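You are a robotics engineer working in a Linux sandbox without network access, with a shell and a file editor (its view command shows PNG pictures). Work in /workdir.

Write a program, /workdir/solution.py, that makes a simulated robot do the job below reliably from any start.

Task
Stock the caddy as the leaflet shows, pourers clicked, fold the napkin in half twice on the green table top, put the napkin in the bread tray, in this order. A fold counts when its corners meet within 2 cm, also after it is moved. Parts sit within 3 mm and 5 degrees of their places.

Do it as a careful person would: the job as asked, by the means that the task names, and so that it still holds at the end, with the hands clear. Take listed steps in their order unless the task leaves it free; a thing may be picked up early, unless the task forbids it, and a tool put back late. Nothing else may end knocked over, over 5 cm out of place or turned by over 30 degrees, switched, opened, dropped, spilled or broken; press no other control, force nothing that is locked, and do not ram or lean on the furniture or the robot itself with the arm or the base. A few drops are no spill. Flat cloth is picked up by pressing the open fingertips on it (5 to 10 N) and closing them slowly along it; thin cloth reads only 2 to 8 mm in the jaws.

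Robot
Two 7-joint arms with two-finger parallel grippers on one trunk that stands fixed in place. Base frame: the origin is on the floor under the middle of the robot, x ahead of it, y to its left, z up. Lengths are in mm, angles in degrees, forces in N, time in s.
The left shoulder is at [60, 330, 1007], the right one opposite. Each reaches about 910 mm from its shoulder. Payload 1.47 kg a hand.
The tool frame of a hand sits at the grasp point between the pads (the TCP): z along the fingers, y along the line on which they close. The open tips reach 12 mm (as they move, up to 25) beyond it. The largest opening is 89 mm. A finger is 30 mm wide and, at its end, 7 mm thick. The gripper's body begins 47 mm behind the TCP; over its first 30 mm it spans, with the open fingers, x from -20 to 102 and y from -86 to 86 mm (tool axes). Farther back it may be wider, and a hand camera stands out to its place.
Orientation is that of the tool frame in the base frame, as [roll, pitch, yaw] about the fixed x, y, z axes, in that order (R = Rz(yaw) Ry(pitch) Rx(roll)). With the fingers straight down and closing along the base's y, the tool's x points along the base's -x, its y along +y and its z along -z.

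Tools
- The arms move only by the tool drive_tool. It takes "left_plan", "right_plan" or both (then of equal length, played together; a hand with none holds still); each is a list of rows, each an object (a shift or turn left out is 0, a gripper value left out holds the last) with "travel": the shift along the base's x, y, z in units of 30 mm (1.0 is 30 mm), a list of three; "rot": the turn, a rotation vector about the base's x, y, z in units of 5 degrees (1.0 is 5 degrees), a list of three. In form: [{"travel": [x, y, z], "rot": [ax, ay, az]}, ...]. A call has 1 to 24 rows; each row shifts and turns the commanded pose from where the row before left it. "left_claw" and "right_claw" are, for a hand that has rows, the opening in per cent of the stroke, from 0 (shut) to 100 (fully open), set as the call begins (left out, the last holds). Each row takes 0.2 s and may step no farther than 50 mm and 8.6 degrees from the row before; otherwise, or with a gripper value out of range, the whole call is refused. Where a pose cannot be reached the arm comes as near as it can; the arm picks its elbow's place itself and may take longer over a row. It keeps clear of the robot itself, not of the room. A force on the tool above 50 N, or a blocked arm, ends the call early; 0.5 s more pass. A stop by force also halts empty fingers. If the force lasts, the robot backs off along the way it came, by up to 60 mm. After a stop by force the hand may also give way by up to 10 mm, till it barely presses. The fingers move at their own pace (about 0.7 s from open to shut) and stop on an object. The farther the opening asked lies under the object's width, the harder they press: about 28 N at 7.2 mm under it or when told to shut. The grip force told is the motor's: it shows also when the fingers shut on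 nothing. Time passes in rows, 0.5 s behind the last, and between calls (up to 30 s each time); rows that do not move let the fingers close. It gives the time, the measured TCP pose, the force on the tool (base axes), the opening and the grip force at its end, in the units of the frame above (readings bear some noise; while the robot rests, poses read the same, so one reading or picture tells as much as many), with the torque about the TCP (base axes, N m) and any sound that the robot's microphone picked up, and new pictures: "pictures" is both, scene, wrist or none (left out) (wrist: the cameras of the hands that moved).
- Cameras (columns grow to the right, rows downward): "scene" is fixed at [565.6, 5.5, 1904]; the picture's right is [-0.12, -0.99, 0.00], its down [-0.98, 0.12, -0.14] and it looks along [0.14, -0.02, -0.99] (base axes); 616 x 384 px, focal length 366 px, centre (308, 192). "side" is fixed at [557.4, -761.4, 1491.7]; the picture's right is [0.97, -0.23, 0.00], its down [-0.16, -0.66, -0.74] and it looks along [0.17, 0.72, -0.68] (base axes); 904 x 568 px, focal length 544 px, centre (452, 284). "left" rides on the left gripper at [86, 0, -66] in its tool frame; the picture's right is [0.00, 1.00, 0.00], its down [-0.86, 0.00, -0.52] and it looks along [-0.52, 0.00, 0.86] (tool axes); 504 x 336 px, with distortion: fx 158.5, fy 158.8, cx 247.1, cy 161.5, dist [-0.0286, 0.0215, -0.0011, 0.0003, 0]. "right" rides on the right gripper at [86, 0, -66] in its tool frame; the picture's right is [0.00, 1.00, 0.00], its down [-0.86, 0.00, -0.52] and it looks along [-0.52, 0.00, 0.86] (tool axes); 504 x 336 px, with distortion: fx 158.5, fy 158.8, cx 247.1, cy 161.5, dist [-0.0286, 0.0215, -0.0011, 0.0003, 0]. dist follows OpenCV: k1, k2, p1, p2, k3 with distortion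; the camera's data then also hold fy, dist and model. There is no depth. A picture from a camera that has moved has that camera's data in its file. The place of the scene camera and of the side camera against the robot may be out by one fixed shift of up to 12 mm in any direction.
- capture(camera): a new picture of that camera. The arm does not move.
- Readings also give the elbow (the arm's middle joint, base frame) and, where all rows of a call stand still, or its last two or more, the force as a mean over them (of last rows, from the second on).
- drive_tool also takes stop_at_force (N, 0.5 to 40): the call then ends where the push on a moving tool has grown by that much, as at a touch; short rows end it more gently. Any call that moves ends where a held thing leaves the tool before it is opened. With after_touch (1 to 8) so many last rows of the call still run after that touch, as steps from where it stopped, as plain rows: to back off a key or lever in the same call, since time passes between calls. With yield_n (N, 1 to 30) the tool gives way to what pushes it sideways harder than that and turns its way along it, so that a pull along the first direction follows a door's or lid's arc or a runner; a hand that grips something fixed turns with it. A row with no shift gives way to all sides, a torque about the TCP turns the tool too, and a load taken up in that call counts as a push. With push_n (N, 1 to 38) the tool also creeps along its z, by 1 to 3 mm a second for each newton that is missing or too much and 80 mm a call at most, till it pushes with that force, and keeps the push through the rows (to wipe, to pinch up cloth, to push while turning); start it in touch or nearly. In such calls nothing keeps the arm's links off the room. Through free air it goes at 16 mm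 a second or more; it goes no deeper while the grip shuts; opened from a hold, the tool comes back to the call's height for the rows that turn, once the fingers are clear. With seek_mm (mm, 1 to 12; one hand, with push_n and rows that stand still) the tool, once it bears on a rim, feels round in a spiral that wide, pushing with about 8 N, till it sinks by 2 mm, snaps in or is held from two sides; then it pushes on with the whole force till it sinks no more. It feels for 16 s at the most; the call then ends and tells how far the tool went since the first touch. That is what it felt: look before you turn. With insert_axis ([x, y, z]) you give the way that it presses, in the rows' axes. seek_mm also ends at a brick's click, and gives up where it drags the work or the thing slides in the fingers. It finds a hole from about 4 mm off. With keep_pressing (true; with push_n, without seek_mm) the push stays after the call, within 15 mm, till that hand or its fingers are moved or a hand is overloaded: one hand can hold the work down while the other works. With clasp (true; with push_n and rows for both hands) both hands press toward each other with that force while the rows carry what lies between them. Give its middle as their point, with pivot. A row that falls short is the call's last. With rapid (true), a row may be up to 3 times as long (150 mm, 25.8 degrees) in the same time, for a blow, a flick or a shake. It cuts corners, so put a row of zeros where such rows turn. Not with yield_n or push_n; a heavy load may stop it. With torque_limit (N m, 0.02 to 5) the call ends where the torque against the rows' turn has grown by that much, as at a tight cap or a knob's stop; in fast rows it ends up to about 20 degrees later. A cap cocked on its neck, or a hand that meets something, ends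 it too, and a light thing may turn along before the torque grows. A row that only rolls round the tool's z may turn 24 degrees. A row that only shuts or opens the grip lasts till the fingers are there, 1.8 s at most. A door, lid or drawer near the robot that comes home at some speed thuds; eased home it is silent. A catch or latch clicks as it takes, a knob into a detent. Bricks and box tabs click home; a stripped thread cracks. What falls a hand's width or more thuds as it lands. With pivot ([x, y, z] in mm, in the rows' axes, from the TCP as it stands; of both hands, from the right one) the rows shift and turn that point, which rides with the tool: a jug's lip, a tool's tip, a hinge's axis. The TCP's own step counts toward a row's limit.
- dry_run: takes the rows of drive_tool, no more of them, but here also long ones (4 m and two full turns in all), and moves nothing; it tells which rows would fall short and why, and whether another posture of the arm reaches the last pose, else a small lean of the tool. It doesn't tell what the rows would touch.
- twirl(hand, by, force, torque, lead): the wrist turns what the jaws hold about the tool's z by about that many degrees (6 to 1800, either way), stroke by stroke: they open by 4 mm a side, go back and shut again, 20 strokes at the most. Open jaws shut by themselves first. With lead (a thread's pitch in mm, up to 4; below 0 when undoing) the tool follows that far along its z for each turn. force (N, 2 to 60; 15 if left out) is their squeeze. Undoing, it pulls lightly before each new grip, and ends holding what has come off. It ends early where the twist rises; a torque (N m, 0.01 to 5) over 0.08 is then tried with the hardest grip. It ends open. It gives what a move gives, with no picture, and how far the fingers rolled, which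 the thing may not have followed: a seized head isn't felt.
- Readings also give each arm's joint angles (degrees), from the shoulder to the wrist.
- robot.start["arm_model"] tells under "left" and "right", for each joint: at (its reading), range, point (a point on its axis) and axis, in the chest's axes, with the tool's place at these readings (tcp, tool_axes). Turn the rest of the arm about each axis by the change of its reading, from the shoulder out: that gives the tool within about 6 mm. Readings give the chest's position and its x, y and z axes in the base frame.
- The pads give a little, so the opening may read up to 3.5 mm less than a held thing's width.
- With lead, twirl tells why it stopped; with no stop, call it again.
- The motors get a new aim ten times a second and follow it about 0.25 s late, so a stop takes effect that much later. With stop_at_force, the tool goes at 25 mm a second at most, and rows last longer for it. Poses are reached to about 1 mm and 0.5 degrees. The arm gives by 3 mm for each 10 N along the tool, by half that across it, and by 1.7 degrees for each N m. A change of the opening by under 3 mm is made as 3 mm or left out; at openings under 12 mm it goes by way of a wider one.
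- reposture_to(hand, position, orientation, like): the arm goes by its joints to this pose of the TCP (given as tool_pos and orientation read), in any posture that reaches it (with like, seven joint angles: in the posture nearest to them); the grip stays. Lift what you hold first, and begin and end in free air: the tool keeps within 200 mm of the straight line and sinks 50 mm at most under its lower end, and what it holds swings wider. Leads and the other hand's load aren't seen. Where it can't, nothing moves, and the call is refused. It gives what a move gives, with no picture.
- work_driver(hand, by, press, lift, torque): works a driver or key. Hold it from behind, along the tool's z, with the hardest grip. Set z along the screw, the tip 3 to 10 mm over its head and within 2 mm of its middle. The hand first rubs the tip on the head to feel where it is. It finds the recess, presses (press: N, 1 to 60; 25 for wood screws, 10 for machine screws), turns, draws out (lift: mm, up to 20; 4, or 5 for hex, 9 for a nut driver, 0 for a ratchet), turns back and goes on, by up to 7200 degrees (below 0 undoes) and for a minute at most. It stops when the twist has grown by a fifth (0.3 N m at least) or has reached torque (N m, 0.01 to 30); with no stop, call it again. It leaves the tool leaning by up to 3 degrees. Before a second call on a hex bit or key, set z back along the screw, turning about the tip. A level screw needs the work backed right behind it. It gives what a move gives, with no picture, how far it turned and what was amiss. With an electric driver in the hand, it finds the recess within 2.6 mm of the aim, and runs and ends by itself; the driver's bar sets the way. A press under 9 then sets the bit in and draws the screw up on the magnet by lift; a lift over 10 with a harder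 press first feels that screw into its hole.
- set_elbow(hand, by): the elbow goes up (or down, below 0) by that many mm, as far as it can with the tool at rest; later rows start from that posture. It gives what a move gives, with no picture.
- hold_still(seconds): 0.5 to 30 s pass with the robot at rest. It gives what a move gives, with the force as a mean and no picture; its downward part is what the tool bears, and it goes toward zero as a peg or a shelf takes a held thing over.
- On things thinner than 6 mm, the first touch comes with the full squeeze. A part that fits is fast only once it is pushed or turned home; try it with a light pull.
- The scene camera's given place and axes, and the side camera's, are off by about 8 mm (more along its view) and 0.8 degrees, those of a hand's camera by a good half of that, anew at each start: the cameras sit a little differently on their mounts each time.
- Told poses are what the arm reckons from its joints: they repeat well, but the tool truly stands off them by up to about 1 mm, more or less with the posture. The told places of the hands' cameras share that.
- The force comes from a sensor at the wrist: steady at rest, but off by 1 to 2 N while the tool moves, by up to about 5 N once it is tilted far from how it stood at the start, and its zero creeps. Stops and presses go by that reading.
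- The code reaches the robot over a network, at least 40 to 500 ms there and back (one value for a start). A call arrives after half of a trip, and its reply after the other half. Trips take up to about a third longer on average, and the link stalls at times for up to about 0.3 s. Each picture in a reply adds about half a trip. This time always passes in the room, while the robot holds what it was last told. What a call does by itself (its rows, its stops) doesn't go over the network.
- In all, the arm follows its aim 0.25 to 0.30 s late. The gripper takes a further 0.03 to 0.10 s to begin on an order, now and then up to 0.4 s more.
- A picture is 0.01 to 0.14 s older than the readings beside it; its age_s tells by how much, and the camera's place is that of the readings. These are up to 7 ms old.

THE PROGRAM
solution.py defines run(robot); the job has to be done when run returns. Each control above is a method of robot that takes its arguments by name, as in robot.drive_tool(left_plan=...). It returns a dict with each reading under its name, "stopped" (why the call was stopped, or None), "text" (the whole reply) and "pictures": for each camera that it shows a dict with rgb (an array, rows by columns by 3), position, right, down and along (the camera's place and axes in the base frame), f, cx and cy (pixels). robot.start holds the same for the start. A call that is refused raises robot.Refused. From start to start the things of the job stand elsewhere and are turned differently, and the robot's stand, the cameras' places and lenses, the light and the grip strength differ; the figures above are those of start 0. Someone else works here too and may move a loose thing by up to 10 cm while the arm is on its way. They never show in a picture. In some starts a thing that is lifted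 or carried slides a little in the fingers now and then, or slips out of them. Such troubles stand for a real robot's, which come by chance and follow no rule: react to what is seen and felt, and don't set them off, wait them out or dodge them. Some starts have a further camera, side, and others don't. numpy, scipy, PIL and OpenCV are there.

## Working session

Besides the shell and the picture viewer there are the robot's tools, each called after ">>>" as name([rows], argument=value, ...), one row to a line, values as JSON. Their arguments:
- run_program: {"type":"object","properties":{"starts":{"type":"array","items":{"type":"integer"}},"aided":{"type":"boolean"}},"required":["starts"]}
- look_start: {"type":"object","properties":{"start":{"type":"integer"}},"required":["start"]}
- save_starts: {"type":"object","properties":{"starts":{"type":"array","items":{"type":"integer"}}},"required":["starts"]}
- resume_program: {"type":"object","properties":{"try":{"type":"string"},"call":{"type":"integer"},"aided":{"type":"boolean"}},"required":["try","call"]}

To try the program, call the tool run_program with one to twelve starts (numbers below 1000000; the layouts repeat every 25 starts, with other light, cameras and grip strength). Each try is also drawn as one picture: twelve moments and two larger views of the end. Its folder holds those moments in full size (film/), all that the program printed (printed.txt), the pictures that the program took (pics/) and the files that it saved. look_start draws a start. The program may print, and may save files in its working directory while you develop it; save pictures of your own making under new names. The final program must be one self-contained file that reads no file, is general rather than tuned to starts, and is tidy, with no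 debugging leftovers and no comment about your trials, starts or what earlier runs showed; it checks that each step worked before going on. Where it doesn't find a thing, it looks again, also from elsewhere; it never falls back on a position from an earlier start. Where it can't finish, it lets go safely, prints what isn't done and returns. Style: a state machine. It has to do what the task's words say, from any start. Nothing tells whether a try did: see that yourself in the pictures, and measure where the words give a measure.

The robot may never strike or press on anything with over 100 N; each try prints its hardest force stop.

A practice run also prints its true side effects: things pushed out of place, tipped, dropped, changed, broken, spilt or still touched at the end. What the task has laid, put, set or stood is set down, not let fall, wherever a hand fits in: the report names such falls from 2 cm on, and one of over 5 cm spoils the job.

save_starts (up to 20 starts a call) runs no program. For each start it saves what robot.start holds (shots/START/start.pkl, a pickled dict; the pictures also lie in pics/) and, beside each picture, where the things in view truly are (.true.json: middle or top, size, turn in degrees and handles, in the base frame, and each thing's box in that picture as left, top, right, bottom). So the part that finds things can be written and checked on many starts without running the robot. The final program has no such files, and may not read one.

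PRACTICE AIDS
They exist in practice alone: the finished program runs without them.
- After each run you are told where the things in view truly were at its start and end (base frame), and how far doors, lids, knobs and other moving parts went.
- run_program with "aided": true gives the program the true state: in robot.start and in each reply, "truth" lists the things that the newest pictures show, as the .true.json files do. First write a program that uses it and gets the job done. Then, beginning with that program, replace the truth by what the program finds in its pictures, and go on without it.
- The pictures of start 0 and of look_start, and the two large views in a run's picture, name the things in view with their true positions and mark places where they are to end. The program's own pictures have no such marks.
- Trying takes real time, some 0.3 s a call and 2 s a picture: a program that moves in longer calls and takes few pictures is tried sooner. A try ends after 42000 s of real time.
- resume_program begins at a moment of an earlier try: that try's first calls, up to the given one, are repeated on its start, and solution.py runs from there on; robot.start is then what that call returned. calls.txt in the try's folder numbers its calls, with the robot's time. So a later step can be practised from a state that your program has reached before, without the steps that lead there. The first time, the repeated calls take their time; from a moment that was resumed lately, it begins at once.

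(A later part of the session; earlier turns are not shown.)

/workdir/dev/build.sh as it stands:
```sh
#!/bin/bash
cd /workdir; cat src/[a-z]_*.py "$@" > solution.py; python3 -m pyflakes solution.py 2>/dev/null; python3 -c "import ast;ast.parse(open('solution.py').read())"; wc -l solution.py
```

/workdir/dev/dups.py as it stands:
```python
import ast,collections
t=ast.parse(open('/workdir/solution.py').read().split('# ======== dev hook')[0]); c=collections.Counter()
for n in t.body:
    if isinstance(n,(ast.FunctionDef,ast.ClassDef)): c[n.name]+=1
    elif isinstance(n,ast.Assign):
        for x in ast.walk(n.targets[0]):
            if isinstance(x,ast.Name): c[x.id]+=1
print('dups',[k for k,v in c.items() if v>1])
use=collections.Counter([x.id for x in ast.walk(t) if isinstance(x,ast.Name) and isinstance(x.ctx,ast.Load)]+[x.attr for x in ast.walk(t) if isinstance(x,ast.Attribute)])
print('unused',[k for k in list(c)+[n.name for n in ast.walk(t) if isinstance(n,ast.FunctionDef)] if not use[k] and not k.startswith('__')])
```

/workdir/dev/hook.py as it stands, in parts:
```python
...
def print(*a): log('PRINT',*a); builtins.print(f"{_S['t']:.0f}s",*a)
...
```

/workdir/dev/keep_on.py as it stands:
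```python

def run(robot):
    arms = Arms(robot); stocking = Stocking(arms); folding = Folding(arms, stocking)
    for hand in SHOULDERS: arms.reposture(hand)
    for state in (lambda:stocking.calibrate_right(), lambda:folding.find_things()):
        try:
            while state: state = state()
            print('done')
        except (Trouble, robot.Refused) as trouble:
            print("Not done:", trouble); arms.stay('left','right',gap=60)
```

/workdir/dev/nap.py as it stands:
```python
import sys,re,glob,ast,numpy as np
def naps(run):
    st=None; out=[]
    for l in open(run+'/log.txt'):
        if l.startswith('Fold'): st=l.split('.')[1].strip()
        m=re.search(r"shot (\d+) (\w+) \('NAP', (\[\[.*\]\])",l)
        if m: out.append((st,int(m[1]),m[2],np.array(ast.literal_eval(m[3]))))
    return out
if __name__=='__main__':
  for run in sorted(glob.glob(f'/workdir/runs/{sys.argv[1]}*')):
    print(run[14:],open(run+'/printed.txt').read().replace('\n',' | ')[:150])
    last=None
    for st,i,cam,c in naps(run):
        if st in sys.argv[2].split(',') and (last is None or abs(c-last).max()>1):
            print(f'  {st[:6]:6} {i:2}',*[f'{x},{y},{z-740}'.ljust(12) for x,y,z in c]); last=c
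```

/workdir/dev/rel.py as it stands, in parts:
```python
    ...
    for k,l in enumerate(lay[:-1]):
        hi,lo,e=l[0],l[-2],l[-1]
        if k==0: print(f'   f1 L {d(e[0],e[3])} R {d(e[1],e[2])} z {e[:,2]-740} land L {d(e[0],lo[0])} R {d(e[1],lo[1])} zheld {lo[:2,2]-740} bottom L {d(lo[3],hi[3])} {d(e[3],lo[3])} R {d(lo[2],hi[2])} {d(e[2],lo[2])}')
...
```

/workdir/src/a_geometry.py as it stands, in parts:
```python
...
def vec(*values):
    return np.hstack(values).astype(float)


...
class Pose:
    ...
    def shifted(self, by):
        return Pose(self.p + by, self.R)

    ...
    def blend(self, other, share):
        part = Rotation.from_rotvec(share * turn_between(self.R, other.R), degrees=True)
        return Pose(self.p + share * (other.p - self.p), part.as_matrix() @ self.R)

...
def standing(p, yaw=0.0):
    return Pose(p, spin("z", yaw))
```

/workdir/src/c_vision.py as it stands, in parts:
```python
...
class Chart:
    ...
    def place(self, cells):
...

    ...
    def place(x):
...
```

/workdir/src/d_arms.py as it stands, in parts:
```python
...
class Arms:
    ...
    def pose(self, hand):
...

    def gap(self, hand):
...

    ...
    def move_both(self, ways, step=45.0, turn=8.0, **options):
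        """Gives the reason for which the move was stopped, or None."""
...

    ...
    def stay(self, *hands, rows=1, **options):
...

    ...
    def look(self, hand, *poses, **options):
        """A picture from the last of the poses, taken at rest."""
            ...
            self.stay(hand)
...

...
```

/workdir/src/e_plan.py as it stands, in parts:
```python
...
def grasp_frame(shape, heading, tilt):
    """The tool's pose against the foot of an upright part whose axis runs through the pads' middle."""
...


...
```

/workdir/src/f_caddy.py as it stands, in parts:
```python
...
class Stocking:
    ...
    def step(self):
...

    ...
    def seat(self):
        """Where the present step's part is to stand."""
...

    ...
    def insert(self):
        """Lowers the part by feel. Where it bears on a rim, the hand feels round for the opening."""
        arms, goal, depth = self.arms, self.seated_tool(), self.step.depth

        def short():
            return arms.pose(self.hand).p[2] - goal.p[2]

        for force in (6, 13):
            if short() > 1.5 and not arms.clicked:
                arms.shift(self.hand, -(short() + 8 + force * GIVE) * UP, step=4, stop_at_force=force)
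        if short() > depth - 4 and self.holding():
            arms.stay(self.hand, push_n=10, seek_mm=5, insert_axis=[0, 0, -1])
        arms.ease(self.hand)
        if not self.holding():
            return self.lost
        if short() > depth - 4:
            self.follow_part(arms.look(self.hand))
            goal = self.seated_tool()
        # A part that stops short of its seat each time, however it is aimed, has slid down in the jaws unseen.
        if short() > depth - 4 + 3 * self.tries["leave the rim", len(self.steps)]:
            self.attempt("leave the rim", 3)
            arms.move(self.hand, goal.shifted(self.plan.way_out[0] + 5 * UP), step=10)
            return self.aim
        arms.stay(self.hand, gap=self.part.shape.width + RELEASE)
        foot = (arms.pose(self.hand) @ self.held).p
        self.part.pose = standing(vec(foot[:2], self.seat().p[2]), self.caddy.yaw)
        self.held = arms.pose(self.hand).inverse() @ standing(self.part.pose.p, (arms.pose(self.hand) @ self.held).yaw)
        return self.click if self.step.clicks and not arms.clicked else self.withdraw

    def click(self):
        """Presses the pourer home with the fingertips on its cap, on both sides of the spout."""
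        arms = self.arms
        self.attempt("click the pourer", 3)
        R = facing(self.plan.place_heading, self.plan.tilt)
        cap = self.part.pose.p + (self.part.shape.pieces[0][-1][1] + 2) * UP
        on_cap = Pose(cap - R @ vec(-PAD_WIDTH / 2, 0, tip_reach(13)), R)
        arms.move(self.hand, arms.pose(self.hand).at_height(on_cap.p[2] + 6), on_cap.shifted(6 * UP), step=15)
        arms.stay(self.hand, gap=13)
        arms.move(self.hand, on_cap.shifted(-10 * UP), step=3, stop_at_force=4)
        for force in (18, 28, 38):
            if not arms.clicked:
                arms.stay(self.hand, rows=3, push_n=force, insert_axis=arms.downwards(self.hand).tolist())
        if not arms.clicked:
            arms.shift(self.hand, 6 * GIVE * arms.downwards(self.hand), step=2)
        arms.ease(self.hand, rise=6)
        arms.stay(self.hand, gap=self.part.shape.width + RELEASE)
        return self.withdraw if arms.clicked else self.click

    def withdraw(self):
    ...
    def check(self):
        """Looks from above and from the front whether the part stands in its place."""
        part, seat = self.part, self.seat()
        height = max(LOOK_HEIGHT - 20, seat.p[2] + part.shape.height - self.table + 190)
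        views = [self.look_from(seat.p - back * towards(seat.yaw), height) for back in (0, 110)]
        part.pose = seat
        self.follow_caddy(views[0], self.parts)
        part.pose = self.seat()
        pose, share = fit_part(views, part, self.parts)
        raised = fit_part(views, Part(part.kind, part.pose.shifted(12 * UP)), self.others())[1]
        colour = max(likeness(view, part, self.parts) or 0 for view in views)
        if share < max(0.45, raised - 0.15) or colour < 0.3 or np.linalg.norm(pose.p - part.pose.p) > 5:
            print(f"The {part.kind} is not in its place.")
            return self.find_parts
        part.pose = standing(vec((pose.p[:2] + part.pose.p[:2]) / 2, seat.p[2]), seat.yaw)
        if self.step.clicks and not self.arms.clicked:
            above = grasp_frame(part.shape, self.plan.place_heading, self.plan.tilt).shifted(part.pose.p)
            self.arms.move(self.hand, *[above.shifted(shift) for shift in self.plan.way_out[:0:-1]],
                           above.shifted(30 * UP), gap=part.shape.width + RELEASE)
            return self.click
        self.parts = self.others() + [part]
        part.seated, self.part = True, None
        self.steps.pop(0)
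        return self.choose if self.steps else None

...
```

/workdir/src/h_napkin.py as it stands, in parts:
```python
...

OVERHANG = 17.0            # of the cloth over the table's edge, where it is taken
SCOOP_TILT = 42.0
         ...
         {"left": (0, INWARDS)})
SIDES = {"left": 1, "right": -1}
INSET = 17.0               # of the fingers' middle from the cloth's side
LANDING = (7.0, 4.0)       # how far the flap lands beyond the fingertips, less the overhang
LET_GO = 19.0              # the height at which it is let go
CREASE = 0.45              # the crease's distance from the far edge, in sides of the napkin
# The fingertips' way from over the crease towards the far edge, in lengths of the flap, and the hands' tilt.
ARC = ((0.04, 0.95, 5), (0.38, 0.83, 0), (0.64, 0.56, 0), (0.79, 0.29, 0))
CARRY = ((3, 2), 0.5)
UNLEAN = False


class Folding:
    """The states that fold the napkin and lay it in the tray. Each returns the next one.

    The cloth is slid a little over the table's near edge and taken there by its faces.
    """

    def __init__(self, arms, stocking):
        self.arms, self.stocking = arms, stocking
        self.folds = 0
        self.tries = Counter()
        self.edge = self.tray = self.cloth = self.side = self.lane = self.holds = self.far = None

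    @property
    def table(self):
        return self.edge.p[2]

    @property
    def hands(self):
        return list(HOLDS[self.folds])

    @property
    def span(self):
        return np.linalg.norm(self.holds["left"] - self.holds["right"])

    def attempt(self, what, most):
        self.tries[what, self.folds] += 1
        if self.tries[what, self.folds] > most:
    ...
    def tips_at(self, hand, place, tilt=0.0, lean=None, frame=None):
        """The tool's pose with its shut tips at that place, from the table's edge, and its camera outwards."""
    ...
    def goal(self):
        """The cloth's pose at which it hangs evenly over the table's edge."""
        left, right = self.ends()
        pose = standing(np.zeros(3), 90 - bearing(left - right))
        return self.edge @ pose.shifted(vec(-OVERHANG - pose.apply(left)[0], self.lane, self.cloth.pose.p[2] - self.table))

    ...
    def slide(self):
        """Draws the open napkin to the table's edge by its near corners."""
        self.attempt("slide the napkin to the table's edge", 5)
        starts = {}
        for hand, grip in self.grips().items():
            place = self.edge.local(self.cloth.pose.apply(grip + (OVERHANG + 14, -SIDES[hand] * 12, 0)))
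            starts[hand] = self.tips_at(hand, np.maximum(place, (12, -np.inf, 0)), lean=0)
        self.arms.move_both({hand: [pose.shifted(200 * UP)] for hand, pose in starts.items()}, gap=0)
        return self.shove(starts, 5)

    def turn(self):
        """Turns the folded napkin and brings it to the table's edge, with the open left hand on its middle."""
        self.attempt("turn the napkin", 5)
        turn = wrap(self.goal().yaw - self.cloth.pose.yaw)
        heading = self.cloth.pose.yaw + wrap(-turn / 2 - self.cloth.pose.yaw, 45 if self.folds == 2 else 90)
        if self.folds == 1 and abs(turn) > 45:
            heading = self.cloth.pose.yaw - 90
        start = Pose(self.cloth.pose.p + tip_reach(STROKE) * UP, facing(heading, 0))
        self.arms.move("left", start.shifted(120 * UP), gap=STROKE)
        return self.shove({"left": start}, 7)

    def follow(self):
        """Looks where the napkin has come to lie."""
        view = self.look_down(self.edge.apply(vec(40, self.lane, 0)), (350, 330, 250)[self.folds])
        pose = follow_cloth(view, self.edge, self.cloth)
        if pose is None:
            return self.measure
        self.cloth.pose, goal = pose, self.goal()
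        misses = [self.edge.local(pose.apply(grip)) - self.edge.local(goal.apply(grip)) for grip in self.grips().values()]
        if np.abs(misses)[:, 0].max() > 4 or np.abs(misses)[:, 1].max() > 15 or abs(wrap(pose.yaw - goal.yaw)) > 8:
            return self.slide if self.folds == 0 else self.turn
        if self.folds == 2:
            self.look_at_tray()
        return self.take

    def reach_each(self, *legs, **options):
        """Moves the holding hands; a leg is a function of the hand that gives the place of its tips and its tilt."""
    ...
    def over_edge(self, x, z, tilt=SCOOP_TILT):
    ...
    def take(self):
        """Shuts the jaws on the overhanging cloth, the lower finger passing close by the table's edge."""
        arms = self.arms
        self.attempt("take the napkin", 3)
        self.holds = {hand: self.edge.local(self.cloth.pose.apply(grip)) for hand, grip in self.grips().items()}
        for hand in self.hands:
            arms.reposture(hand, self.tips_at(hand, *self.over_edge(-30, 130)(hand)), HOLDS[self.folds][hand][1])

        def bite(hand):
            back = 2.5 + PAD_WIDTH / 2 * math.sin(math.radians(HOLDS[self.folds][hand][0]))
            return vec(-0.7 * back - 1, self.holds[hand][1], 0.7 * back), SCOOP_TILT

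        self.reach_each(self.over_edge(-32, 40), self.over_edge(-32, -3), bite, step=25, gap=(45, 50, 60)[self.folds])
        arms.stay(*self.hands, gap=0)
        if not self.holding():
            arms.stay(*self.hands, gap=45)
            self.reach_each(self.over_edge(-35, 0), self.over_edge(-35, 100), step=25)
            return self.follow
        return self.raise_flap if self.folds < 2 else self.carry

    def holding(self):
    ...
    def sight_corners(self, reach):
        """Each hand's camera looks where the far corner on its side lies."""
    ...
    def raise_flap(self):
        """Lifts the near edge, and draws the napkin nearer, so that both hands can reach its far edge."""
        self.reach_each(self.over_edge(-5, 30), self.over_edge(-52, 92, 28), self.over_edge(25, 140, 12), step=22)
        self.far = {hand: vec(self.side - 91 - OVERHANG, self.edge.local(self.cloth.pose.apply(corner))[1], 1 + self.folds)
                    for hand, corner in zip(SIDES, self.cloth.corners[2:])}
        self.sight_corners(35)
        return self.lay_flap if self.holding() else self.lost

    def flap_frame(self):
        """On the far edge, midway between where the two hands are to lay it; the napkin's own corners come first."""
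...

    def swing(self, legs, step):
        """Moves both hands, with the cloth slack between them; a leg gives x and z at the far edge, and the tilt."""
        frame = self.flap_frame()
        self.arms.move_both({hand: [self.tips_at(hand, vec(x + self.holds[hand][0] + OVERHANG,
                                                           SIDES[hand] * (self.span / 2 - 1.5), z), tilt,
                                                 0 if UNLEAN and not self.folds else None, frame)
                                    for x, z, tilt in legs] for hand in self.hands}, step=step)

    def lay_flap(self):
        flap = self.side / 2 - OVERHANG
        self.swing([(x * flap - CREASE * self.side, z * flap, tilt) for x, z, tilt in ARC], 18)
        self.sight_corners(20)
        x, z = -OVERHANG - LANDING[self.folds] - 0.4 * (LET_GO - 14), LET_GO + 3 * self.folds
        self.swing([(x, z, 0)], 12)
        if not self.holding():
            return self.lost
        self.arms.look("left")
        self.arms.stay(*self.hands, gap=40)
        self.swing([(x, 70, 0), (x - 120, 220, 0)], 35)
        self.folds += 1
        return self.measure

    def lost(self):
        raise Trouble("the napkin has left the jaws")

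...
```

```bash
cd /workdir; python3 - <<'E'
s=open('src/h_napkin.py').read()
a=s.index('OVERHANG = 17'); b=s.index('class Folding')
s=s[:a]+'''SIDES = {"left": 1, "right": -1}
INSET = 17.0               # of the fingers' middle from the cloth's side
SCOOP_TILT = 42.0
FOUR_LAYERS = 2.95         # the least that they read in the jaws
# For no, one and two folds: how far the cloth is to hang over the table's edge, and for each hand
# how far it leans outwards and the posture from which it takes the cloth.
OVERHANGS = (18.0, 22.0, 27.0)
OUTWARDS, INWARDS = [5, 5, 8, 152, 150, 25, -52], [107, 38, -57, 151, 20, -17, 133]
HOLDS = ({"left": (18, OUTWARDS), "right": (0, INWARDS)},
         {"left": (27, OUTWARDS), "right": (18, [62, 30, -12, 145, 24, -37, 113])},
         {"left": (0, INWARDS)})
# The fingertips' way to the far edge as x, z and tilt. Only its last leg pulls the crease to its place.
ARC = (((-150, 142, 5), (-102, 122, 0), (-68, 80, 0)), ((-53, 44, 0),), ((-37, 27, 0),))
CARRY = ((3, 2), 0.5)


'''+s[b:]
s=s.replace('''    @property
    def span(self):''','''    @property
    def overhang(self):
        """After a failed grip the cloth is put out farther or less far."""
        return OVERHANGS[self.folds] + (0, 5, -4, 0, 0)[self.tries["take the napkin", self.folds]]

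    @property
    def span(self):''')
s=s.replace("vec(-OVERHANG - pose","vec(-self.overhang - pose").replace("(OVERHANG + 14,","(32,").replace("self.side - 91 - OVERHANG","self.side - 109")
s=s.replace('''        self.sight_corners(35)
        return self.lay_flap if self.holding() else self.lost''','''        return self.lay_flap if self.holding() else self.lost''')
a=s.index('    def swing('); b=s.index('    def lost(')
s=s[:a]+'''    def swing(self, legs, step):
        """Moves both hands, with the cloth slack between them; a leg gives x and z at the far edge, and the tilt."""
        frame, lean = self.flap_frame(), None if self.folds else 0
        self.arms.move_both({hand: [self.tips_at(hand, vec(x, SIDES[hand] * (self.span / 2 - 1), z + 3 * self.folds),
                                                 tilt, lean, frame)
                                    for x, z, tilt in legs] for hand in self.hands}, step=step)

    def lay_flap(self):
        """Lays the flap over; the lower layer may creep meanwhile, so it is sighted again before each stretch."""
        for legs, reach in zip(ARC, (35, 20, 14)):
            self.sight_corners(reach)
            self.swing(legs, 18)
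            if not self.holding():
                return self.lost
        self.arms.look("left")
        self.arms.stay(*self.hands, gap=40)
        x = ARC[-1][-1][0]
        self.swing([(x, 70, 0), (x - 120, 220, 0)], 35)
        self.folds += 1
        return self.measure

'''+s[b:]
s=s.replace('''        self.attempt("take the napkin", 3)
''','''        self.attempt("take the napkin", 4)
''')
s=s.replace('''        if not self.holding():
            arms.stay(*self.hands, gap=45)
''','''        taken = self.holding()
        if taken and self.folds == 2:
            self.reach_each(self.over_edge(-6, 25), step=12)
            taken = arms.gap("left") > FOUR_LAYERS or self.tries["take the napkin", 2] > 2
            if not taken:
                self.reach_each(bite, step=12)
        if not taken:
            arms.stay(*self.hands, gap=45)
''')
s=s.replace("np.abs(misses)[:, 0].max() > 4 ","np.abs(misses)[:, 0].max() > 3.5 ")
s=s.replace('self.attempt("turn the napkin", 5)','self.attempt("turn the napkin", 8)').replace("table's edge\", 5)","table's edge\", 8)")
open('src/h_napkin.py','w').write(s)

s=open('src/f_caddy.py').read()
s=s.replace('''        foot = (arms.pose(self.hand) @ self.held).p
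        self.part.pose = standing(vec(foot[:2], self.seat().p[2]), self.caddy.yaw)
''','''        self.part.pose = self.seat()
''')
s=s.replace('''        return self.withdraw if arms.clicked else self.click
''','''        return self.withdraw
''')
s=s.replace('self.attempt("click the pourer", 3)','self.attempt("click the pourer", 4)')
s=s.replace('''        part.pose = standing(vec((pose.p[:2] + part.pose.p[:2]) / 2, seat.p[2]), seat.yaw)
        if self.step.clicks and not self.arms.clicked:
            above = grasp_frame(part.shape, self.plan.place_heading, self.plan.tilt).shifted(part.pose.p)
''','''        part.pose = part.pose.blend(pose, 0.5)
        if self.step.clicks and not self.arms.clicked:
            part.pose = pose
            above = grasp_frame(part.shape, self.plan.place_heading, self.plan.tilt).shifted(part.pose.p)
''').replace("part.pose = part.pose.blend(pose, 0.5)","part.pose = standing((pose.p + part.pose.p) / 2, seat.yaw)")
open('src/f_caddy.py','w').write(s)
r=open('dev/rel.py').read().replace("hi,lo,e=l[0],l[-2],l[-1]","hi,lo,e=l[-4],l[-2],l[-1]")
open('dev/rel.py','w').write(r)
E
cat > dev/variants.py <<'E'

_run2=run
def run(robot):
    global CARRY
    rng=np.random.default_rng(int(robot.start['pictures']['left']['rgb'].sum()))
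    CARRY=[((3,2),.35),((1,3),.65)][rng.integers(2)]
    print('variant',CARRY)
    _run2(robot)
E
cat src/c_vision.py
```

```text
# ---------------------------------------------------------------- pictures

# log(R/G), log(B/G) and log(G) against the table's green, and the spread of each
COLOURS = {
    "green": ((0.0, 0.0, -0.1), (0.07, 0.07, 0.30)),
    "yellow": ((0.37, -1.0, 0.15), (0.10, 0.30, 0.35)),
    "red": ((0.72, 0.17, -1.0), (0.20, 0.10, 0.40)),
    "blue": ((-0.25, 0.62, -0.6), (0.20, 0.17, 0.35)),
    "wood": ((0.54, -0.25, -0.3), (0.11, 0.11, 0.40)),
    "white": ((0.22, 0.13, 0.30), (0.07, 0.07, 0.35)),
    "black": ((0.17, 0.12, -1.1), (0.10, 0.10, 0.35)),
}


def sample(image, pixels):
    pixels = np.asarray(pixels, np.float32)
    return cv2.remap(image, pixels[..., 0], pixels[..., 1], cv2.INTER_LINEAR, borderMode=cv2.BORDER_REPLICATE)


def disc(radius):
    size = 2 * int(round(radius)) + 1
    return cv2.getStructuringElement(cv2.MORPH_ELLIPSE, (size, size))


def box_corners(middle, half):
    return middle + half * np.array(list(itertools.product((-1, 1), repeat=3)))


class View:
    """A hand camera's picture. The mount is that camera's shift and turn against its told pose."""

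    def __init__(self, picture, mount, tool, gap):
        u, _, vt = np.linalg.svd(np.column_stack([picture["right"], picture["down"], picture["along"]]))
        self.told = Pose(picture["position"], u @ vt)
        self.focal = vec(picture["f"], picture.get("fy", picture["f"]))
        self.centre = vec(picture["cx"], picture["cy"]) - 0.5
        self.dist = np.array(picture.get("dist", np.zeros(5)), float)
        self.tool, self.gap = tool, gap
        self.set_mount(mount)
        rgb = np.asarray(picture["rgb"], np.float32) + 4
        self.size = vec(rgb.shape[1], rgb.shape[0])
        red, green, blue = cv2.split(rgb)
        table = (green > 1.05 * red) & (green > 1.03 * blue) & (green > 50)
        self.tone = rgb / np.median(rgb[table] if table.any() else rgb.reshape(-1, 3), axis=0)

    def set_mount(self, mount):
        self.pose = self.told @ Pose(mount[:3], Rotation.from_rotvec(mount[3:], degrees=True).as_matrix())

    @cached_property
    def colours(self):
        """For each colour, how surely each pixel has it."""
        red, green, blue = cv2.split(np.log(cv2.GaussianBlur(self.tone, (0, 0), 0.6)))
        shade = np.dstack([red - green, blue - green, green])
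        odds = [(1 + (((shade - np.float32(mean)) / np.float32(spread)) ** 2).sum(2) / 4) ** -4
                for mean, spread in COLOURS.values()]
        return dict(zip(COLOURS, odds / sum(odds)))

    def colour(self, names):
        return sum(self.colours[name] for name in names.split())

    @cached_property
    def contrast(self):
        """Brightness and two colour differences, in which edges are sought."""
        red, green, blue = cv2.split(self.tone)
        return np.dstack([green, 2 * (red - green), 2 * (blue - green)])

    @cached_property
    def grain(self):
        """The direction and the clearness of the edge at each pixel, whichever of its sides is the lighter."""
        smooth = cv2.GaussianBlur(np.sqrt(self.tone), (0, 0), 0.8)
        x, y = cv2.Sobel(smooth, -1, 1, 0), cv2.Sobel(smooth, -1, 0, 1)
        xx, xy, yy = (x * x).sum(2), (x * y).sum(2), (y * y).sum(2)
        return np.dstack([xx - yy, 2 * xy]) / (xx + yy + 0.0225)[..., None]

    def project(self, points):
        local = self.pose.local(points)
        depth = np.maximum(local[..., 2], 0.3 * np.linalg.norm(local, axis=-1))
        x, y = local[..., 0] / depth, local[..., 1] / depth
        k1, k2, p1, p2, k3 = self.dist
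        rr = x * x + y * y
        gain = 1 + rr * (k1 + rr * (k2 + rr * k3))
        return self.centre + self.focal * np.stack([x * gain + 2 * p1 * x * y + p2 * (rr + 2 * x * x),
                                                    y * gain + p1 * (rr + 2 * y * y) + 2 * p2 * x * y], -1)

    def across(self, points, ways):
        """The picture's directions across lines that run those ways."""
        return unit(self.project(points + ways) - self.project(points))[:, ::-1] * (1, -1)

    def inside(self, pixels, margin=3):
        return ((pixels > margin) & (pixels < self.size - 1 - margin)).all(-1)

    def cover(self, hulls, grow=0):
        """The pixels that those convex bodies take up."""
        mask = np.zeros(self.tone.shape[:2], np.uint8)
        for hull in hulls:
            cv2.fillConvexPoly(mask, cv2.convexHull(np.round(self.project(hull) * 8).astype(np.int32)), 1, shift=3)
        return cv2.dilate(mask, disc(grow)) > 0

    def hand(self):
        """The pixels that the camera's own hand takes up."""
        return self.cover([self.tool.apply(box_corners(middle, half))
                           for middle, half in zip(*hand_boxes(self.gap)) if abs(middle[0]) < 1 and middle[2] > -100], 3)

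    def hidden(self, parts):
        return self.hand() | self.cover([hull for part in parts for hull in part.hulls()], 2)

    def rim(self, hulls):
        """Points on the outline of a group of convex bodies, and the outward direction in the picture at each."""
        rings = []
        for hull in hulls:
            pixels = self.project(hull).astype(np.float32)
            order = cv2.convexHull(pixels, returnPoints=False).ravel()
            rings.append((hull[np.r_[order, order[0]]], pixels[np.r_[order, order[0]]]))
        points, normals = [], []
        for ring, pixels in rings:
            length = np.r_[0, np.cumsum(np.linalg.norm(np.diff(pixels, axis=0), axis=1))]
            stops = np.linspace(0, length[-1], int(np.clip(length[-1] / 1.5, 16, 120)), endpoint=False)
            spots = np.column_stack([np.interp(stops, length, column) for column in ring.T])
            here = self.project(spots)
            outward = unit(np.roll(here, -1, 0) - np.roll(here, 1, 0))[:, ::-1] * (1, -1)
            free = [all(cv2.pointPolygonTest(other, tuple(pixel), False) < 0 for _, other in rings if other is not pixels)
                    for pixel in here + 1.5 * outward]
            points.append(spots[free])
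            normals.append(outward[free])
        return np.vstack(points), np.vstack(normals)

    def edges(self, pixels, normals, reach):
        """The clearest edge across each pixel, within reach: where it lies and how strong it is."""
        steps = np.arange(-reach - 1, reach + 1.01, 0.25)
        lines = pixels[:, None] + steps[:, None] * normals[:, None]
        sideways = (normals[:, ::-1] * (1, -1))[:, None]
        profile = sum(sample(self.contrast, lines + k * sideways) for k in (-0.8, 0, 0.8)) / 3
        slope = np.linalg.norm(profile[:, 6:] - profile[:, :-6], axis=2)
        steps = steps[3:-3]
        peaks = (slope[:, 1:-1] >= slope[:, :-2]) & (slope[:, 1:-1] > slope[:, 2:])
        merit = peaks * np.sqrt(slope[:, 1:-1]) * np.exp(-0.5 * (steps[1:-1] / reach) ** 2)
        best, rows = merit.argmax(1) + 1, np.arange(len(pixels))
        before, peak, after = (slope[rows, best + k] for k in (-1, 0, 1))
        fine = np.clip((before - after) / np.minimum(before - 2 * peak + after, -1e-9), -1, 1) / 8
        return pixels + (steps[best] + fine)[:, None] * normals, peak * peaks.any(1)


def fit_edges(sights, place, start, spread, reaches):
    """Draws a model's edges onto those of the pictures.

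    A sight is a view, the pixels to leave out, and a function that gives the edges seen of a model at a pose,
    as points and directions across them. place(x) gives that pose for each sight. The unknowns x keep near
    their start by their spread. Returns x, the number of edge points that agree and the number in sight.
    """
    x = np.array(start, float)
    for reach in reaches:
        matches, strong = [], []
        for (view, mask, trace), pose in zip(sights, place(x)):
            points, normals = trace(view, pose)
            pixels = view.project(points)
            clear = view.inside(pixels) & (sample(mask.view(np.uint8), pixels[None])[0] == 0)
            found, strength = view.edges(pixels, normals, reach)
            weight = np.clip(strength / 0.15 - 0.3, 0, 1)
            matches.append((view, pose.local(points[clear]), found[clear], (normals * weight[:, None])[clear]))
            strong += list(weight[clear] > 0.2)

        def misfit(y):
            return np.concatenate([((view.project(moved.apply(points)) - found) * across).sum(1)
                                   for (view, points, found, across), moved in zip(matches, place(y))]
                                  + [0.3 * (y - start) / spread])

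        result = least_squares(misfit, x, loss="cauchy", f_scale=max(0.3, reach / 5), max_nfev=12, xtol=1e-5)
        x = result.x
    return x, int(np.sum(np.abs(result.fun[:-len(x)])[strong] < 0.8)) if strong else 0, len(strong)


class Chart:
    """A grid over a level stretch, onto which pictures are laid."""

    def __init__(self, low, high, cell):
        self.cell = cell
        self.grid = np.stack(np.meshgrid(*(np.arange(a, b, cell) for a, b in zip(low, high))), -1)

    def lay(self, view, image, z):
        pixels = view.project(np.dstack([self.grid, np.full(self.grid.shape[:2], z)]))
        return sample(np.float32(image), pixels) * view.inside(pixels)

    def place(self, cells):
        return self.grid[0, 0] + self.cell * np.asarray(cells, float)

    def cells(self, points):
        return (points[..., :2] - self.grid[0, 0]) / self.cell


# ---------------------------------------------------------------- finding the caddy

# Straight runs of a finger's outline, from the middle of its pad's front edge, in the tool's axes.
FINGER_OUTLINE = (((-15, 0.6, -30), (-15, 0.6, -3)), ((-12, 0.6, 0), (12, 0.6, 0)),
                  ((15, 3, 0.2), (15, 7, 0.2)), ((15, 8, -2), (15, 8, -10)))


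def caddy_edges(view, caddy):
    """The rims of the wells, and those edges of the top that stand out against the table."""
    ring = circle(36)
    points = [vec(x, y, 0) + r * ring for x, y, r in WELLS.values()]
    outward = [ring] * len(WELLS)
    eye, half = caddy.local(view.pose.p), CADDY_SIZE * (0.5, 0.5, 0)
    for side in (vec(1, 0, 0), vec(-1, 0, 0), vec(0, 1, 0), vec(0, -1, 0)):
        drop = 0 if side @ (eye - side * half) < 0 else CADDY_SIZE[2]
        points.append((side + np.outer(np.linspace(-0.9, 0.9, 24), np.cross(UP, side))) * (half + 0.3) - drop * UP)
        outward.append(np.tile(side, (24, 1)))
    points, outward = caddy.apply(np.vstack(points)), np.vstack(outward) @ caddy.R.T
    return points, view.across(points, np.cross(UP, outward))


def finger_edges(view, tool):
    """The outline of the fingertips."""
    corner = vec(0, view.gap / 2, tip_reach(view.gap))
    runs = [np.linspace(a, b, 12) + corner for a, b in FINGER_OUTLINE]
    points = np.vstack([run * (1, side, 1) for run in runs for side in (1, -1)])
    ways = np.vstack([np.tile(unit(run[-1] - run[0]) * (1, side, 1), (len(run), 1)) for run in runs for side in (1, -1)])
    return tool.apply(points), view.across(tool.apply(points), ways @ tool.R.T)


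def fit_caddy(view, caddy, parts=(), reaches=(4, 2.5, 1.5)):
    """The caddy's pose near the given one, the edge points that agree and those that could be seen."""
    def place(x):
        return [standing(caddy.p + vec(x[:2], 0), caddy.yaw + x[2])]
    x, agree, seen = fit_edges([(view, view.hidden(parts), caddy_edges)], place, np.zeros(3), vec(3, 3, 2), reaches)
    return place(x)[0], agree, seen


def wooden_blocks(view, z, chart):
    """The middle, the short and the long side and the short side's heading of each wide wooden patch."""
    wood = np.uint8(chart.lay(view, view.colour("wood"), z) > 0.5)
    wood = cv2.morphologyEx(cv2.morphologyEx(wood, cv2.MORPH_CLOSE, disc(12 / chart.cell)),
                            cv2.MORPH_OPEN, disc(25 / chart.cell))
    for contour in cv2.findContours(wood, cv2.RETR_EXTERNAL, cv2.CHAIN_APPROX_NONE)[0]:
        middle, (a, b), angle = cv2.minAreaRect(contour)
        yield chart.place(middle), min(a, b) * chart.cell, max(a, b) * chart.cell, angle + 90 * (a > b)


def find_caddy(view, z, parts=(), z_known=True):
    """The caddy's pose from one picture, or None. Where z is only a guess, the caddy's size corrects it."""
    best, most = None, 80
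    for middle, short, long, heading in wooden_blocks(view, z, Chart((380, -700), (1100, 500), 2.0)):
        scale = CADDY_SIZE[1] / long
        if abs(math.log(scale)) < 0.3 and 0.55 < short / long < 0.85:
            top = view.pose.p + (1 if z_known else scale) * (vec(middle, z) - view.pose.p)
            for yaw in (heading, heading + 180):
                caddy, agree, _ = fit_caddy(view, standing(top, yaw), parts, (5, 3, 2, 1.5))
                if agree > most:
                    best, most = caddy, agree
    return best


def calibrate(views, caddy, spread):
    """Fits the camera's mount to the caddy, whose x, y, z and yaw are free by their spread, and to the fingers."""
    def place(x):
        for view in views:
            view.set_mount(x[:6])
        return [standing(caddy.p + x[6:9], caddy.yaw + x[9])] * len(views) + [view.tool for view in views]

    sights, spread = [(view, view.hand(), caddy_edges) for view in views], vec(5, 5, 8, 0.6, 0.6, 0.6, spread)
    x = fit_edges(sights, place, np.zeros(10), spread, (6, 5, 4, 2.5))[0]
    sights += [(view, view.cover([]), finger_edges) for view in views]
    x, agree, seen = fit_edges(sights, place, x, spread, (6, 5, 4, 2.5, 2, 1.5))
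    return x[:6], place(x)[0], agree / max(seen, 1)


# ---------------------------------------------------------------- finding the parts

# In the order in which they are sought: slices of each part as z, radius and the colours that may cover it.
MARKS = {
    "oil bottle": ((6, 21, "yellow"), (55, 21, "yellow"), (95, 7, "yellow")),
    "vinegar bottle": ((6, 21, "red"), (55, 21, "red"), (95, 7, "red")),
    "toothpick pot": ((4, 14, "blue"), (20, 14, "blue"), (33, 14, "blue wood")),
    "table number": ((5, 9, "wood"), (25, 7, "wood"), (54, 7, "wood")),
    "salt shaker": ((5, 17, "white"), (35, 17, "white"), (62, 13, "white")),
    "pepper shaker": ((5, 17, "black white"), (35, 17, "black white"), (62, 13, "white")),
    "number stand": ((17, 14, "white"), (119, 5, "white")),
    "toothpick cover": ((33, 16, "white"),),
    "pourer": ((3, 11, "black"), (13, 11, "black white")),
}
# Glossy flanks mirror the table and toothpicks are ragged, so only these pieces show a clean outline.
CLEAN_PIECES = {
    "number stand": Shape((((17, 14), (9, 20)), ((5.6, 119), (5.6, 120)))),
    "toothpick cover": Shape((((17.2, 32), (17.2, 33)),)),
    "toothpick pot": Shape((((15, 0), (15, 36)),)),
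    "pepper shaker": Shape((((15, 55), (15, 62), (11, 65)),)),
    "vinegar bottle": Shape((((20.5, 0), (22, 45), (22, 62), (20.5, 68), (17, 75), (7.5, 84)), BOTTLE.pieces[1])),
}


def in_front(view, part, others):
    """Those of the others that may hide the part."""
    def distance(thing):
        return np.linalg.norm((thing.pose.p - view.pose.p)[:2])
    return [other for other in others if other is not part
            and other.top[2] > part.pose.p[2] + 30 and distance(other) < distance(part) + 10]


def fit_part(views, part, others, spread=(3, 3, 0.01), reaches=(4, 2.5, 1.5, 1.5)):
    """The part's pose near its present one, and the share of its outline that the pictures bear out."""
    hulls = CLEAN_PIECES.get(part.kind, part.shape).hulls()

    def place(x):
        return [Pose(part.pose.p + x[:3], spin("z", x[3]) @ part.pose.R)] * len(views)

    def trace(view, pose):
        return view.rim([pose.apply(hull) for hull in hulls])

    x, agree, seen = fit_edges([(view, view.hidden(in_front(view, part, others)), trace) for view in views], place,
                               np.zeros(4), vec(spread, 10 if part.shape.plate else 0.01), reaches)
    return place(x)[0], agree / max(seen, 20)


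def likeness(view, part, others, names=None):
    """The share of the part's place in the picture that has those colours, or its own; None if little shows."""
    marks = MARKS[part.kind]
    hulls = [part.pose.apply(hull) for hull in CLEAN_PIECES.get(part.kind, part.shape).hulls()]
    mask = view.cover(hulls) & ~view.hidden(in_front(view, part, others))
    return view.colour(names or marks[len(marks) // 2][2])[mask].mean() if mask.sum() > 60 else None


def slide_in_jaws(first, view, shape, held):
    """How far, in its own axes, a held part has slid between two pictures; zero unless that shows clearly."""
    skin = shape.skin(0.7)
    skin = skin[np.abs(skin[:, 1]) < shape.width / 2 - 1.5] * vec(1.04, 1, 1)
    skin = skin[np.argsort(np.linalg.norm((first.tool @ held).apply(skin) - first.pose.p, axis=1))]
    pixels, nearest = np.unique(np.round(first.project((first.tool @ held).apply(skin))), axis=0, return_index=True)
    slides = np.array(list(itertools.product((0, *np.arange(-4, 4.1, 0.8)), (0,), np.arange(0, -40, -1))))
    before = sample(first.grain, pixels[None])
    after = sample(view.grain, view.project((view.tool @ held).apply(skin[nearest] + slides[:, None])))
    match = (after * before).sum((1, 2)) / np.sqrt((after ** 2).sum((1, 2)) * (before ** 2).sum() + 1e-9)
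    return slides[match.argmax()] * (match.max() > match[np.linalg.norm(slides, axis=1) < 1.5].max() + 0.15)


def open_ground(view, table, known):
    """The pixels in which a loose part may be sought: not the hand, not a known part, nothing large."""
    scale = view.focal[0] / (view.pose.p[2] - table)
    large = cv2.morphologyEx(np.uint8(view.colour("green") < 0.5), cv2.MORPH_OPEN, disc(42 * scale))
    return ~view.hidden(known) & (cv2.dilate(large, disc(2)) == 0)


def darkness(views, part):
    """The share of black among the black and white of a part's lower flank."""
    black = white = 1.0
    for view in views:
        flank = view.cover([part.pose.apply(15 * circle(16) + 4 * UP)]) & ~view.hand()
        black += view.colour("black")[flank].sum()
        white += view.colour("white")[flank].sum() / 2
    return black / (black + white)


def candidates(views, grounds, kind, table, chart):
    """The places at which the pictures agree best on an upright part of that kind, with their scores."""
    score = 0
    for z, radius, names in MARKS[kind]:
        kernel = np.float32(disc(radius / chart.cell))
        votes, voters = (cv2.filter2D(sum(chart.lay(view, vote(view) * ground, table + z)
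                                          for view, ground in zip(views, grounds)), -1, kernel / kernel.sum())
                         for vote in (lambda view: 2 * view.colour(names) - 1, lambda view: 1))
        score = score + votes / (voters + 0.7) / len(MARKS[kind])
    for _ in range(3):
        _, best, _, cell = cv2.minMaxLoc(score)
        if best > 0.15:
            yield best, vec(chart.place(cell), table)
        score = score * (np.linalg.norm(chart.grid - chart.place(cell), axis=2) > 25)


def survey(views, table, wanted, known):
    """Finds upright parts of the wanted kinds on the table. A kind that isn't seen is left out."""
    chart = Chart((440, -660), (1000, 300), 3.0)
    grounds = [open_ground(view, table, known) for view in views]
    found = []
    for kind in sorted(wanted, key=list(MARKS).index):
        best, most, others = None, 1.05, list(known) + found
        for score, place in candidates(views, grounds, kind, table, chart):
            part = Part(kind, standing(place))
            if part.shape.plate:
                part = max((Part(kind, standing(place, yaw)) for yaw in range(-90, 90, 10)),
                           key=lambda turned: sum(likeness(view, turned, others) or 0 for view in views))
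            part.pose, share = fit_part(views, part, others)
            if part.shape is SHAKER and (darkness(views, part) > 0.25) != (kind == "pepper shaker"):
                continue
            if score + 1.5 * share > most:
                best, most = part, score + 1.5 * share
        if best:
            found.append(best)
            grounds = [ground & ~view.cover(best.hulls(), 2) for view, ground in zip(views, grounds)]
    return found
```

```bash
cd /workdir; cat src/b_things.py src/e_plan.py
```

```text
# ---------------------------------------------------------------- the things

@dataclass(frozen=True)
class Shape:
    """A part with its foot at the origin and its axis along z."""
    pieces: tuple          # convex turned pieces, each a run of (radius, z)
    width: float = 0.0     # across the jaws
    grip_low: float = 0.0  # the lowest point of the pads, above the foot
    plate: tuple = ()      # half thickness, half width, lower z, upper z

    @property
    def height(self):
        return self.plate[3] if self.plate else self.pieces[-1][-1][1]

    @property
    def radius(self):
        return self.width / 2 if self.plate else max(r for piece in self.pieces for r, _ in piece)

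    def hulls(self):
        """The corners of each convex piece."""
        hulls = [np.vstack([r * circle(40) + z * UP for r, z in piece]) for piece in self.pieces]
        if self.plate:
            x, y, low, high = self.plate
            hulls.append(np.array(list(itertools.product((-x, x), (-y, y), (low, high))), float))
        return hulls

    def skin(self, spacing=7.0):
        """Points spread over the surface."""
        def span(low, high):
            return np.linspace(low, high, 2 + int((high - low) / spacing))

        points = [list(itertools.product(span(-x, x), span(-y, y), span(low, high)))
                  for x, y, low, high in [self.plate] * bool(self.plate)]
        for piece in self.pieces:
            radii, heights = zip(*piece)
            rings = [(np.interp(z, heights, radii), z) for z in span(heights[0], heights[-1])]
            rings += [(r, heights[-1]) for r in span(0, radii[-1])[:-1]]
            points += [r * circle(4 + int(2 * np.pi * r / spacing)) + z * UP for r, z in rings]
        return np.vstack(points)


BOTTLE = Shape((((22.5, 0), (22.5, 62), (21, 68), (17.5, 75), (12, 81), (7.5, 84)),
                ((7.5, 84), (7.5, 100))), 45, 22)
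SHAKER = Shape((((17, 0), (18, 2), (18, 44), (15, 54), (15, 62), (11, 65)),), 36, 18.5)
SHAPES = {
    "number stand": Shape((((17, 0), (17, 14), (9, 20)), ((6, 20), (6, 120))), 12, 58),
    "table number": Shape((((10.5, 0), (10.5, 18)),), 44, 20, plate=(6.9, 21.8, 18, 58)),
    "oil bottle": BOTTLE,
    "vinegar bottle": BOTTLE,
    "pourer": Shape((((12, 0), (12, 15)), ((4.5, 15), (2.8, 40))), 24, 2),
    "toothpick pot": Shape((((15, 0), (15, 36)), ((8, 36), (8, 55))), 30, 18),
    "toothpick cover": Shape((((18, 0), (18, 33)),), 36, 6),
    "salt shaker": SHAKER,
    "pepper shaker": SHAKER,
}

CADDY_SIZE = vec(124, 190, 22)
WELL_DEPTH = 14.0
WELLS = {                  # x away from the lettered side, y, radius
    "back left": (28, 60, 23.3), "back middle": (28, 0, 17.8), "back right": (28, -60, 23.3),
    "front left": (-33, 60, 18.8), "front middle": (-33, 0, 15.8), "front right": (-33, -60, 18.8),
}


@dataclass(frozen=True)
class Step:
    kind: str
    well: str
    onto: str = ""         # the part in that well that takes this one
    depth: float = WELL_DEPTH
    clicks: bool = False


LEAFLET = (
    Step("number stand", "back middle"),
    Step("table number", "back middle", "number stand", 18),
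    Step("oil bottle", "back left"),
    Step("vinegar bottle", "back right"),
    Step("pourer", "back left", "oil bottle", 10, clicks=True),
    Step("pourer", "back right", "vinegar bottle", 10, clicks=True),
    Step("toothpick pot", "front middle"),
    Step("toothpick cover", "front middle", "toothpick pot", 27),
    Step("salt shaker", "front left"),
    Step("pepper shaker", "front right"),
)


@dataclass(eq=False)
class Part:
    kind: str
    pose: Pose
    seated: bool = False

    @property
    def shape(self):
        return SHAPES[self.kind]

    @property
    def top(self):
        return self.pose.apply(self.shape.height * UP)

    def hulls(self):
        return [self.pose.apply(hull) for hull in self.shape.hulls()]

    def skin(self):
        return self.pose.apply(self.shape.skin())


def caddy_skin(caddy):
    """Points on the top of the caddy, whose pose is the middle of that top."""
    x, y = CADDY_SIZE[:2] / 2
    return caddy.apply(list(itertools.product(np.linspace(-x, x, 14), np.linspace(-y, y, 20), (0,))))


# ---------------------------------------------------------------- planning a grasp

AMPLE = 9.0                # more room than this is worth nothing
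TILTS = (25, 32, 40, 48)
OPENING = 12.0             # the jaws' opening over a part's width, to take it
RELEASE = 7.0              # and to let it go


def grasp_frame(shape, heading, tilt):
    """The tool's pose against the foot of an upright part whose axis runs through the pads' middle."""
    R = facing(heading, tilt)
    middle = shape.grip_low + PAD_WIDTH / 2 * abs(R[2, 0]) + PAD_LENGTH / 2 * abs(R[2, 2])
    return Pose(middle * UP - R[:, 2] * (tip_reach(shape.width) - PAD_LENGTH / 2), R)


def hand_room(poses, gap, points):
    """The least distance between the hand at any of the poses and the points."""
    middles, halves = hand_boxes(gap)
    local = np.vstack([pose.local(points) for pose in poses])
    local = local[(np.abs(local - vec(25, 0, -90)) < vec(110, 110, 140)).all(1)].astype(np.float32)
    least = 20.0
    for middle, half in zip(middles, halves):
        if len(local):
            outside = np.abs(local - middle) - half
            distance = np.linalg.norm(np.maximum(outside, 0), axis=1) + np.minimum(outside.max(1), 0)
            least = min(least, distance.min())
    return least


def load_room(feet, shape, points):
    """The least distance between an upright part with its foot at any of those places and the points."""
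    offsets = points[None] - np.array(feet)[:, None]
    beside = np.linalg.norm(offsets[..., :2], axis=2) - shape.radius
    return float(np.maximum(beside, -offsets[..., 2]).min(initial=20.0))


def strain(hand, pose):
    """How far the pose stretches the arm; at 1 it is nearly straight."""
    x, y, z = pose.local(SHOULDERS[hand])
    return math.hypot(math.hypot(x, y) - WRIST_OFFSET, z + WRIST_BACK) / ARM_LENGTH


def along(poses, spacing):
    """Poses at about that spacing along straight legs."""
    dense = [poses[0]]
    for a, b in zip(poses, poses[1:]):
        length = max(np.linalg.norm(b.p - a.p), 2 * np.linalg.norm(turn_between(a.R, b.R)))
        dense += [a.blend(b, s) for s in np.linspace(0, 1, 2 + int(length / spacing))[1:]]
    return dense


@dataclass
class Plan:
    room: float
    worth: float
    tilt: float
    pick_heading: float
    place_heading: float
    way_out: list          # shifts from the seat, along which the hand comes and goes


def pick_options(hand, part, tilt, others):
    """For each heading from which the part can be taken: its worth, the room left and the heading."""
    shape = part.shape
    outward = bearing(part.pose.p - SHOULDERS[hand])
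    headings = [part.pose.yaw] if shape.plate else outward + np.arange(-90, 91, 10)
    for heading in headings:
        pose = grasp_frame(shape, heading, tilt).shifted(part.pose.p)
        if strain(hand, pose) < 1:
            room = hand_room([pose.shifted(z * UP) for z in (0, 10, 25, 50, 80)], shape.width + OPENING, others)
            yield min(room, AMPLE) - abs(wrap(heading - outward)) / 45, room, heading


def place_options(hand, shape, seat, depth, tilt, others):
    """The same for setting a part on its seat, with the way that the hand takes."""
    turns = [0] if shape.plate else np.arange(-45, 46, 9)
    for turn, back in itertools.product(turns, (0, 45)):
        heading = seat.yaw + turn
        pose = grasp_frame(shape, heading, tilt).shifted(seat.p)
        clear = (depth + 10) * UP
        way = [clear, clear + 55 * UP - back * towards(heading), clear + 110 * UP - back * towards(heading)]
        if strain(hand, pose) < 1:
            poses = along([pose] + [pose.shifted(shift) for shift in way], 12)
            room = min(hand_room(poses, shape.width + RELEASE, others),
                       load_room([seat.p + p.p - pose.p for p in poses if p.p[2] >= pose.p[2] + clear[2]],
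                                 shape, others))
            yield min(room, AMPLE) - abs(turn) / 45 - back / 90, room, heading, way


def plan_transfer(hand, part, seat, depth, others):
    """The ways to bring the part to its seat, each with its own tilt, the roomiest first."""
    plans = []
    for tilt in TILTS:
        pick = max(pick_options(hand, part, tilt, others), key=lambda o: o[0], default=None)
        place = max(place_options(hand, part.shape, seat, depth, tilt, others), key=lambda o: o[0], default=None)
        if pick and place:
            worth = min(pick[0], place[0]) + 0.3 * max(pick[0], place[0]) - abs(tilt - 35) / 15
            plans.append(Plan(min(pick[1], place[1]), worth, tilt, pick[2], place[2], place[3]))
    return sorted(plans, key=lambda plan: -plan.worth)


def carry_height(start, end, shape, held, others):
    """The lowest height of the TCP at which hand and part pass safely over everything between two poses."""
    for z in np.arange(max(start.p[2] + 15, end.p[2]), start.p[2] + 300, 12):
        poses = along([start.at_height(z), end.at_height(z)], 15)
        if min(hand_room(poses[1:-1] or poses, shape.width, others),
               load_room([(pose @ held).p for pose in poses], shape, others)) > AMPLE:
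            break
    return z
```

```bash
cd /workdir; dev/build.sh dev/keep_on.py dev/hook.py dev/variants.py; python3 dev/dups.py; sed -i 's/^CARRY=.*/CARRY=((1,3),.65)/; s/max(2,k/max(3.2,k/' dev/smoke.py; python3 dev/smoke.py | tail -14 | cut -c1-330
```

```text
1676 solution.py
dups ['run']
unused []
Folding.raise_flap l11[515,242,902] r11[515,-75,903] 
Folding.lay_flap l1[515,242,902] r1[515,-75,903] l11[661,233,844] r11[661,-74,844] l1[661,233,844] r1[661,-74,844] l3[665,241,808] r3[675,-66,808] l1[665,241,808] r1[675,-66,808] l2[681,241,791] r2[691,-65,791] l1[681,241,791] l1[681,241,791] r1[691,-65,791] l8[561,237,984] r8[571,-69,984] 
Folding.measure r13[480,-330,1080] l0[520,220,1020] l5[515,80,969] 
Folding.turn l4[650,90,875] l6[650,90,758] l2[650,90,758] l12[644,80,758] l2[644,80,798] 
Folding.follow l4[644,80,960] l0[520,220,1020] l5[495,80,969] 
Folding.take l0[451,155,886] r0[450,8,887] l8[473,155,762] r8[474,8,762] l1[473,155,762] r1[474,8,762] 
Folding.raise_flap l11[516,155,901] r11[515,8,902] 
Folding.lay_flap l1[516,155,901] r1[515,8,902] l11[661,154,844] r11[661,9,846] l1[661,154,844] r1[661,9,846] l3[676,154,808] r3[676,9,810] l1[676,154,808] r1[676,9,810] l2[692,154,791] r2[692,9,793] l1[692,154,791] l1[692,154,791] r1[692,9,793] l8[572,154,984] r8[572,9,986] 
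Folding.measure r13[480,-330,1080] l0[520,220,1020] l5[515,80,919] 
Folding.turn l4[650,90,877] l6[650,90,760] l2[650,90,760] l12[549,80,760] l2[549,80,800] 
Folding.follow l4[549,80,960] l0[520,220,1020] l6[495,80,889] l2[495,80,960] l10[620,440,979] 
Folding.take l0[449,55,888] l8[476,55,760] l1[476,55,760] l2[473,55,783] 
Folding.carry l10[584,55,959] l19[851,447,960] l1[851,447,960] l20[706,395,781] l1[706,395,781] l1[706,395,781] l11[686,387,921] 
Folding.check l1[686,387,960] l0[520,220,1020] l7[630,440,939]
```

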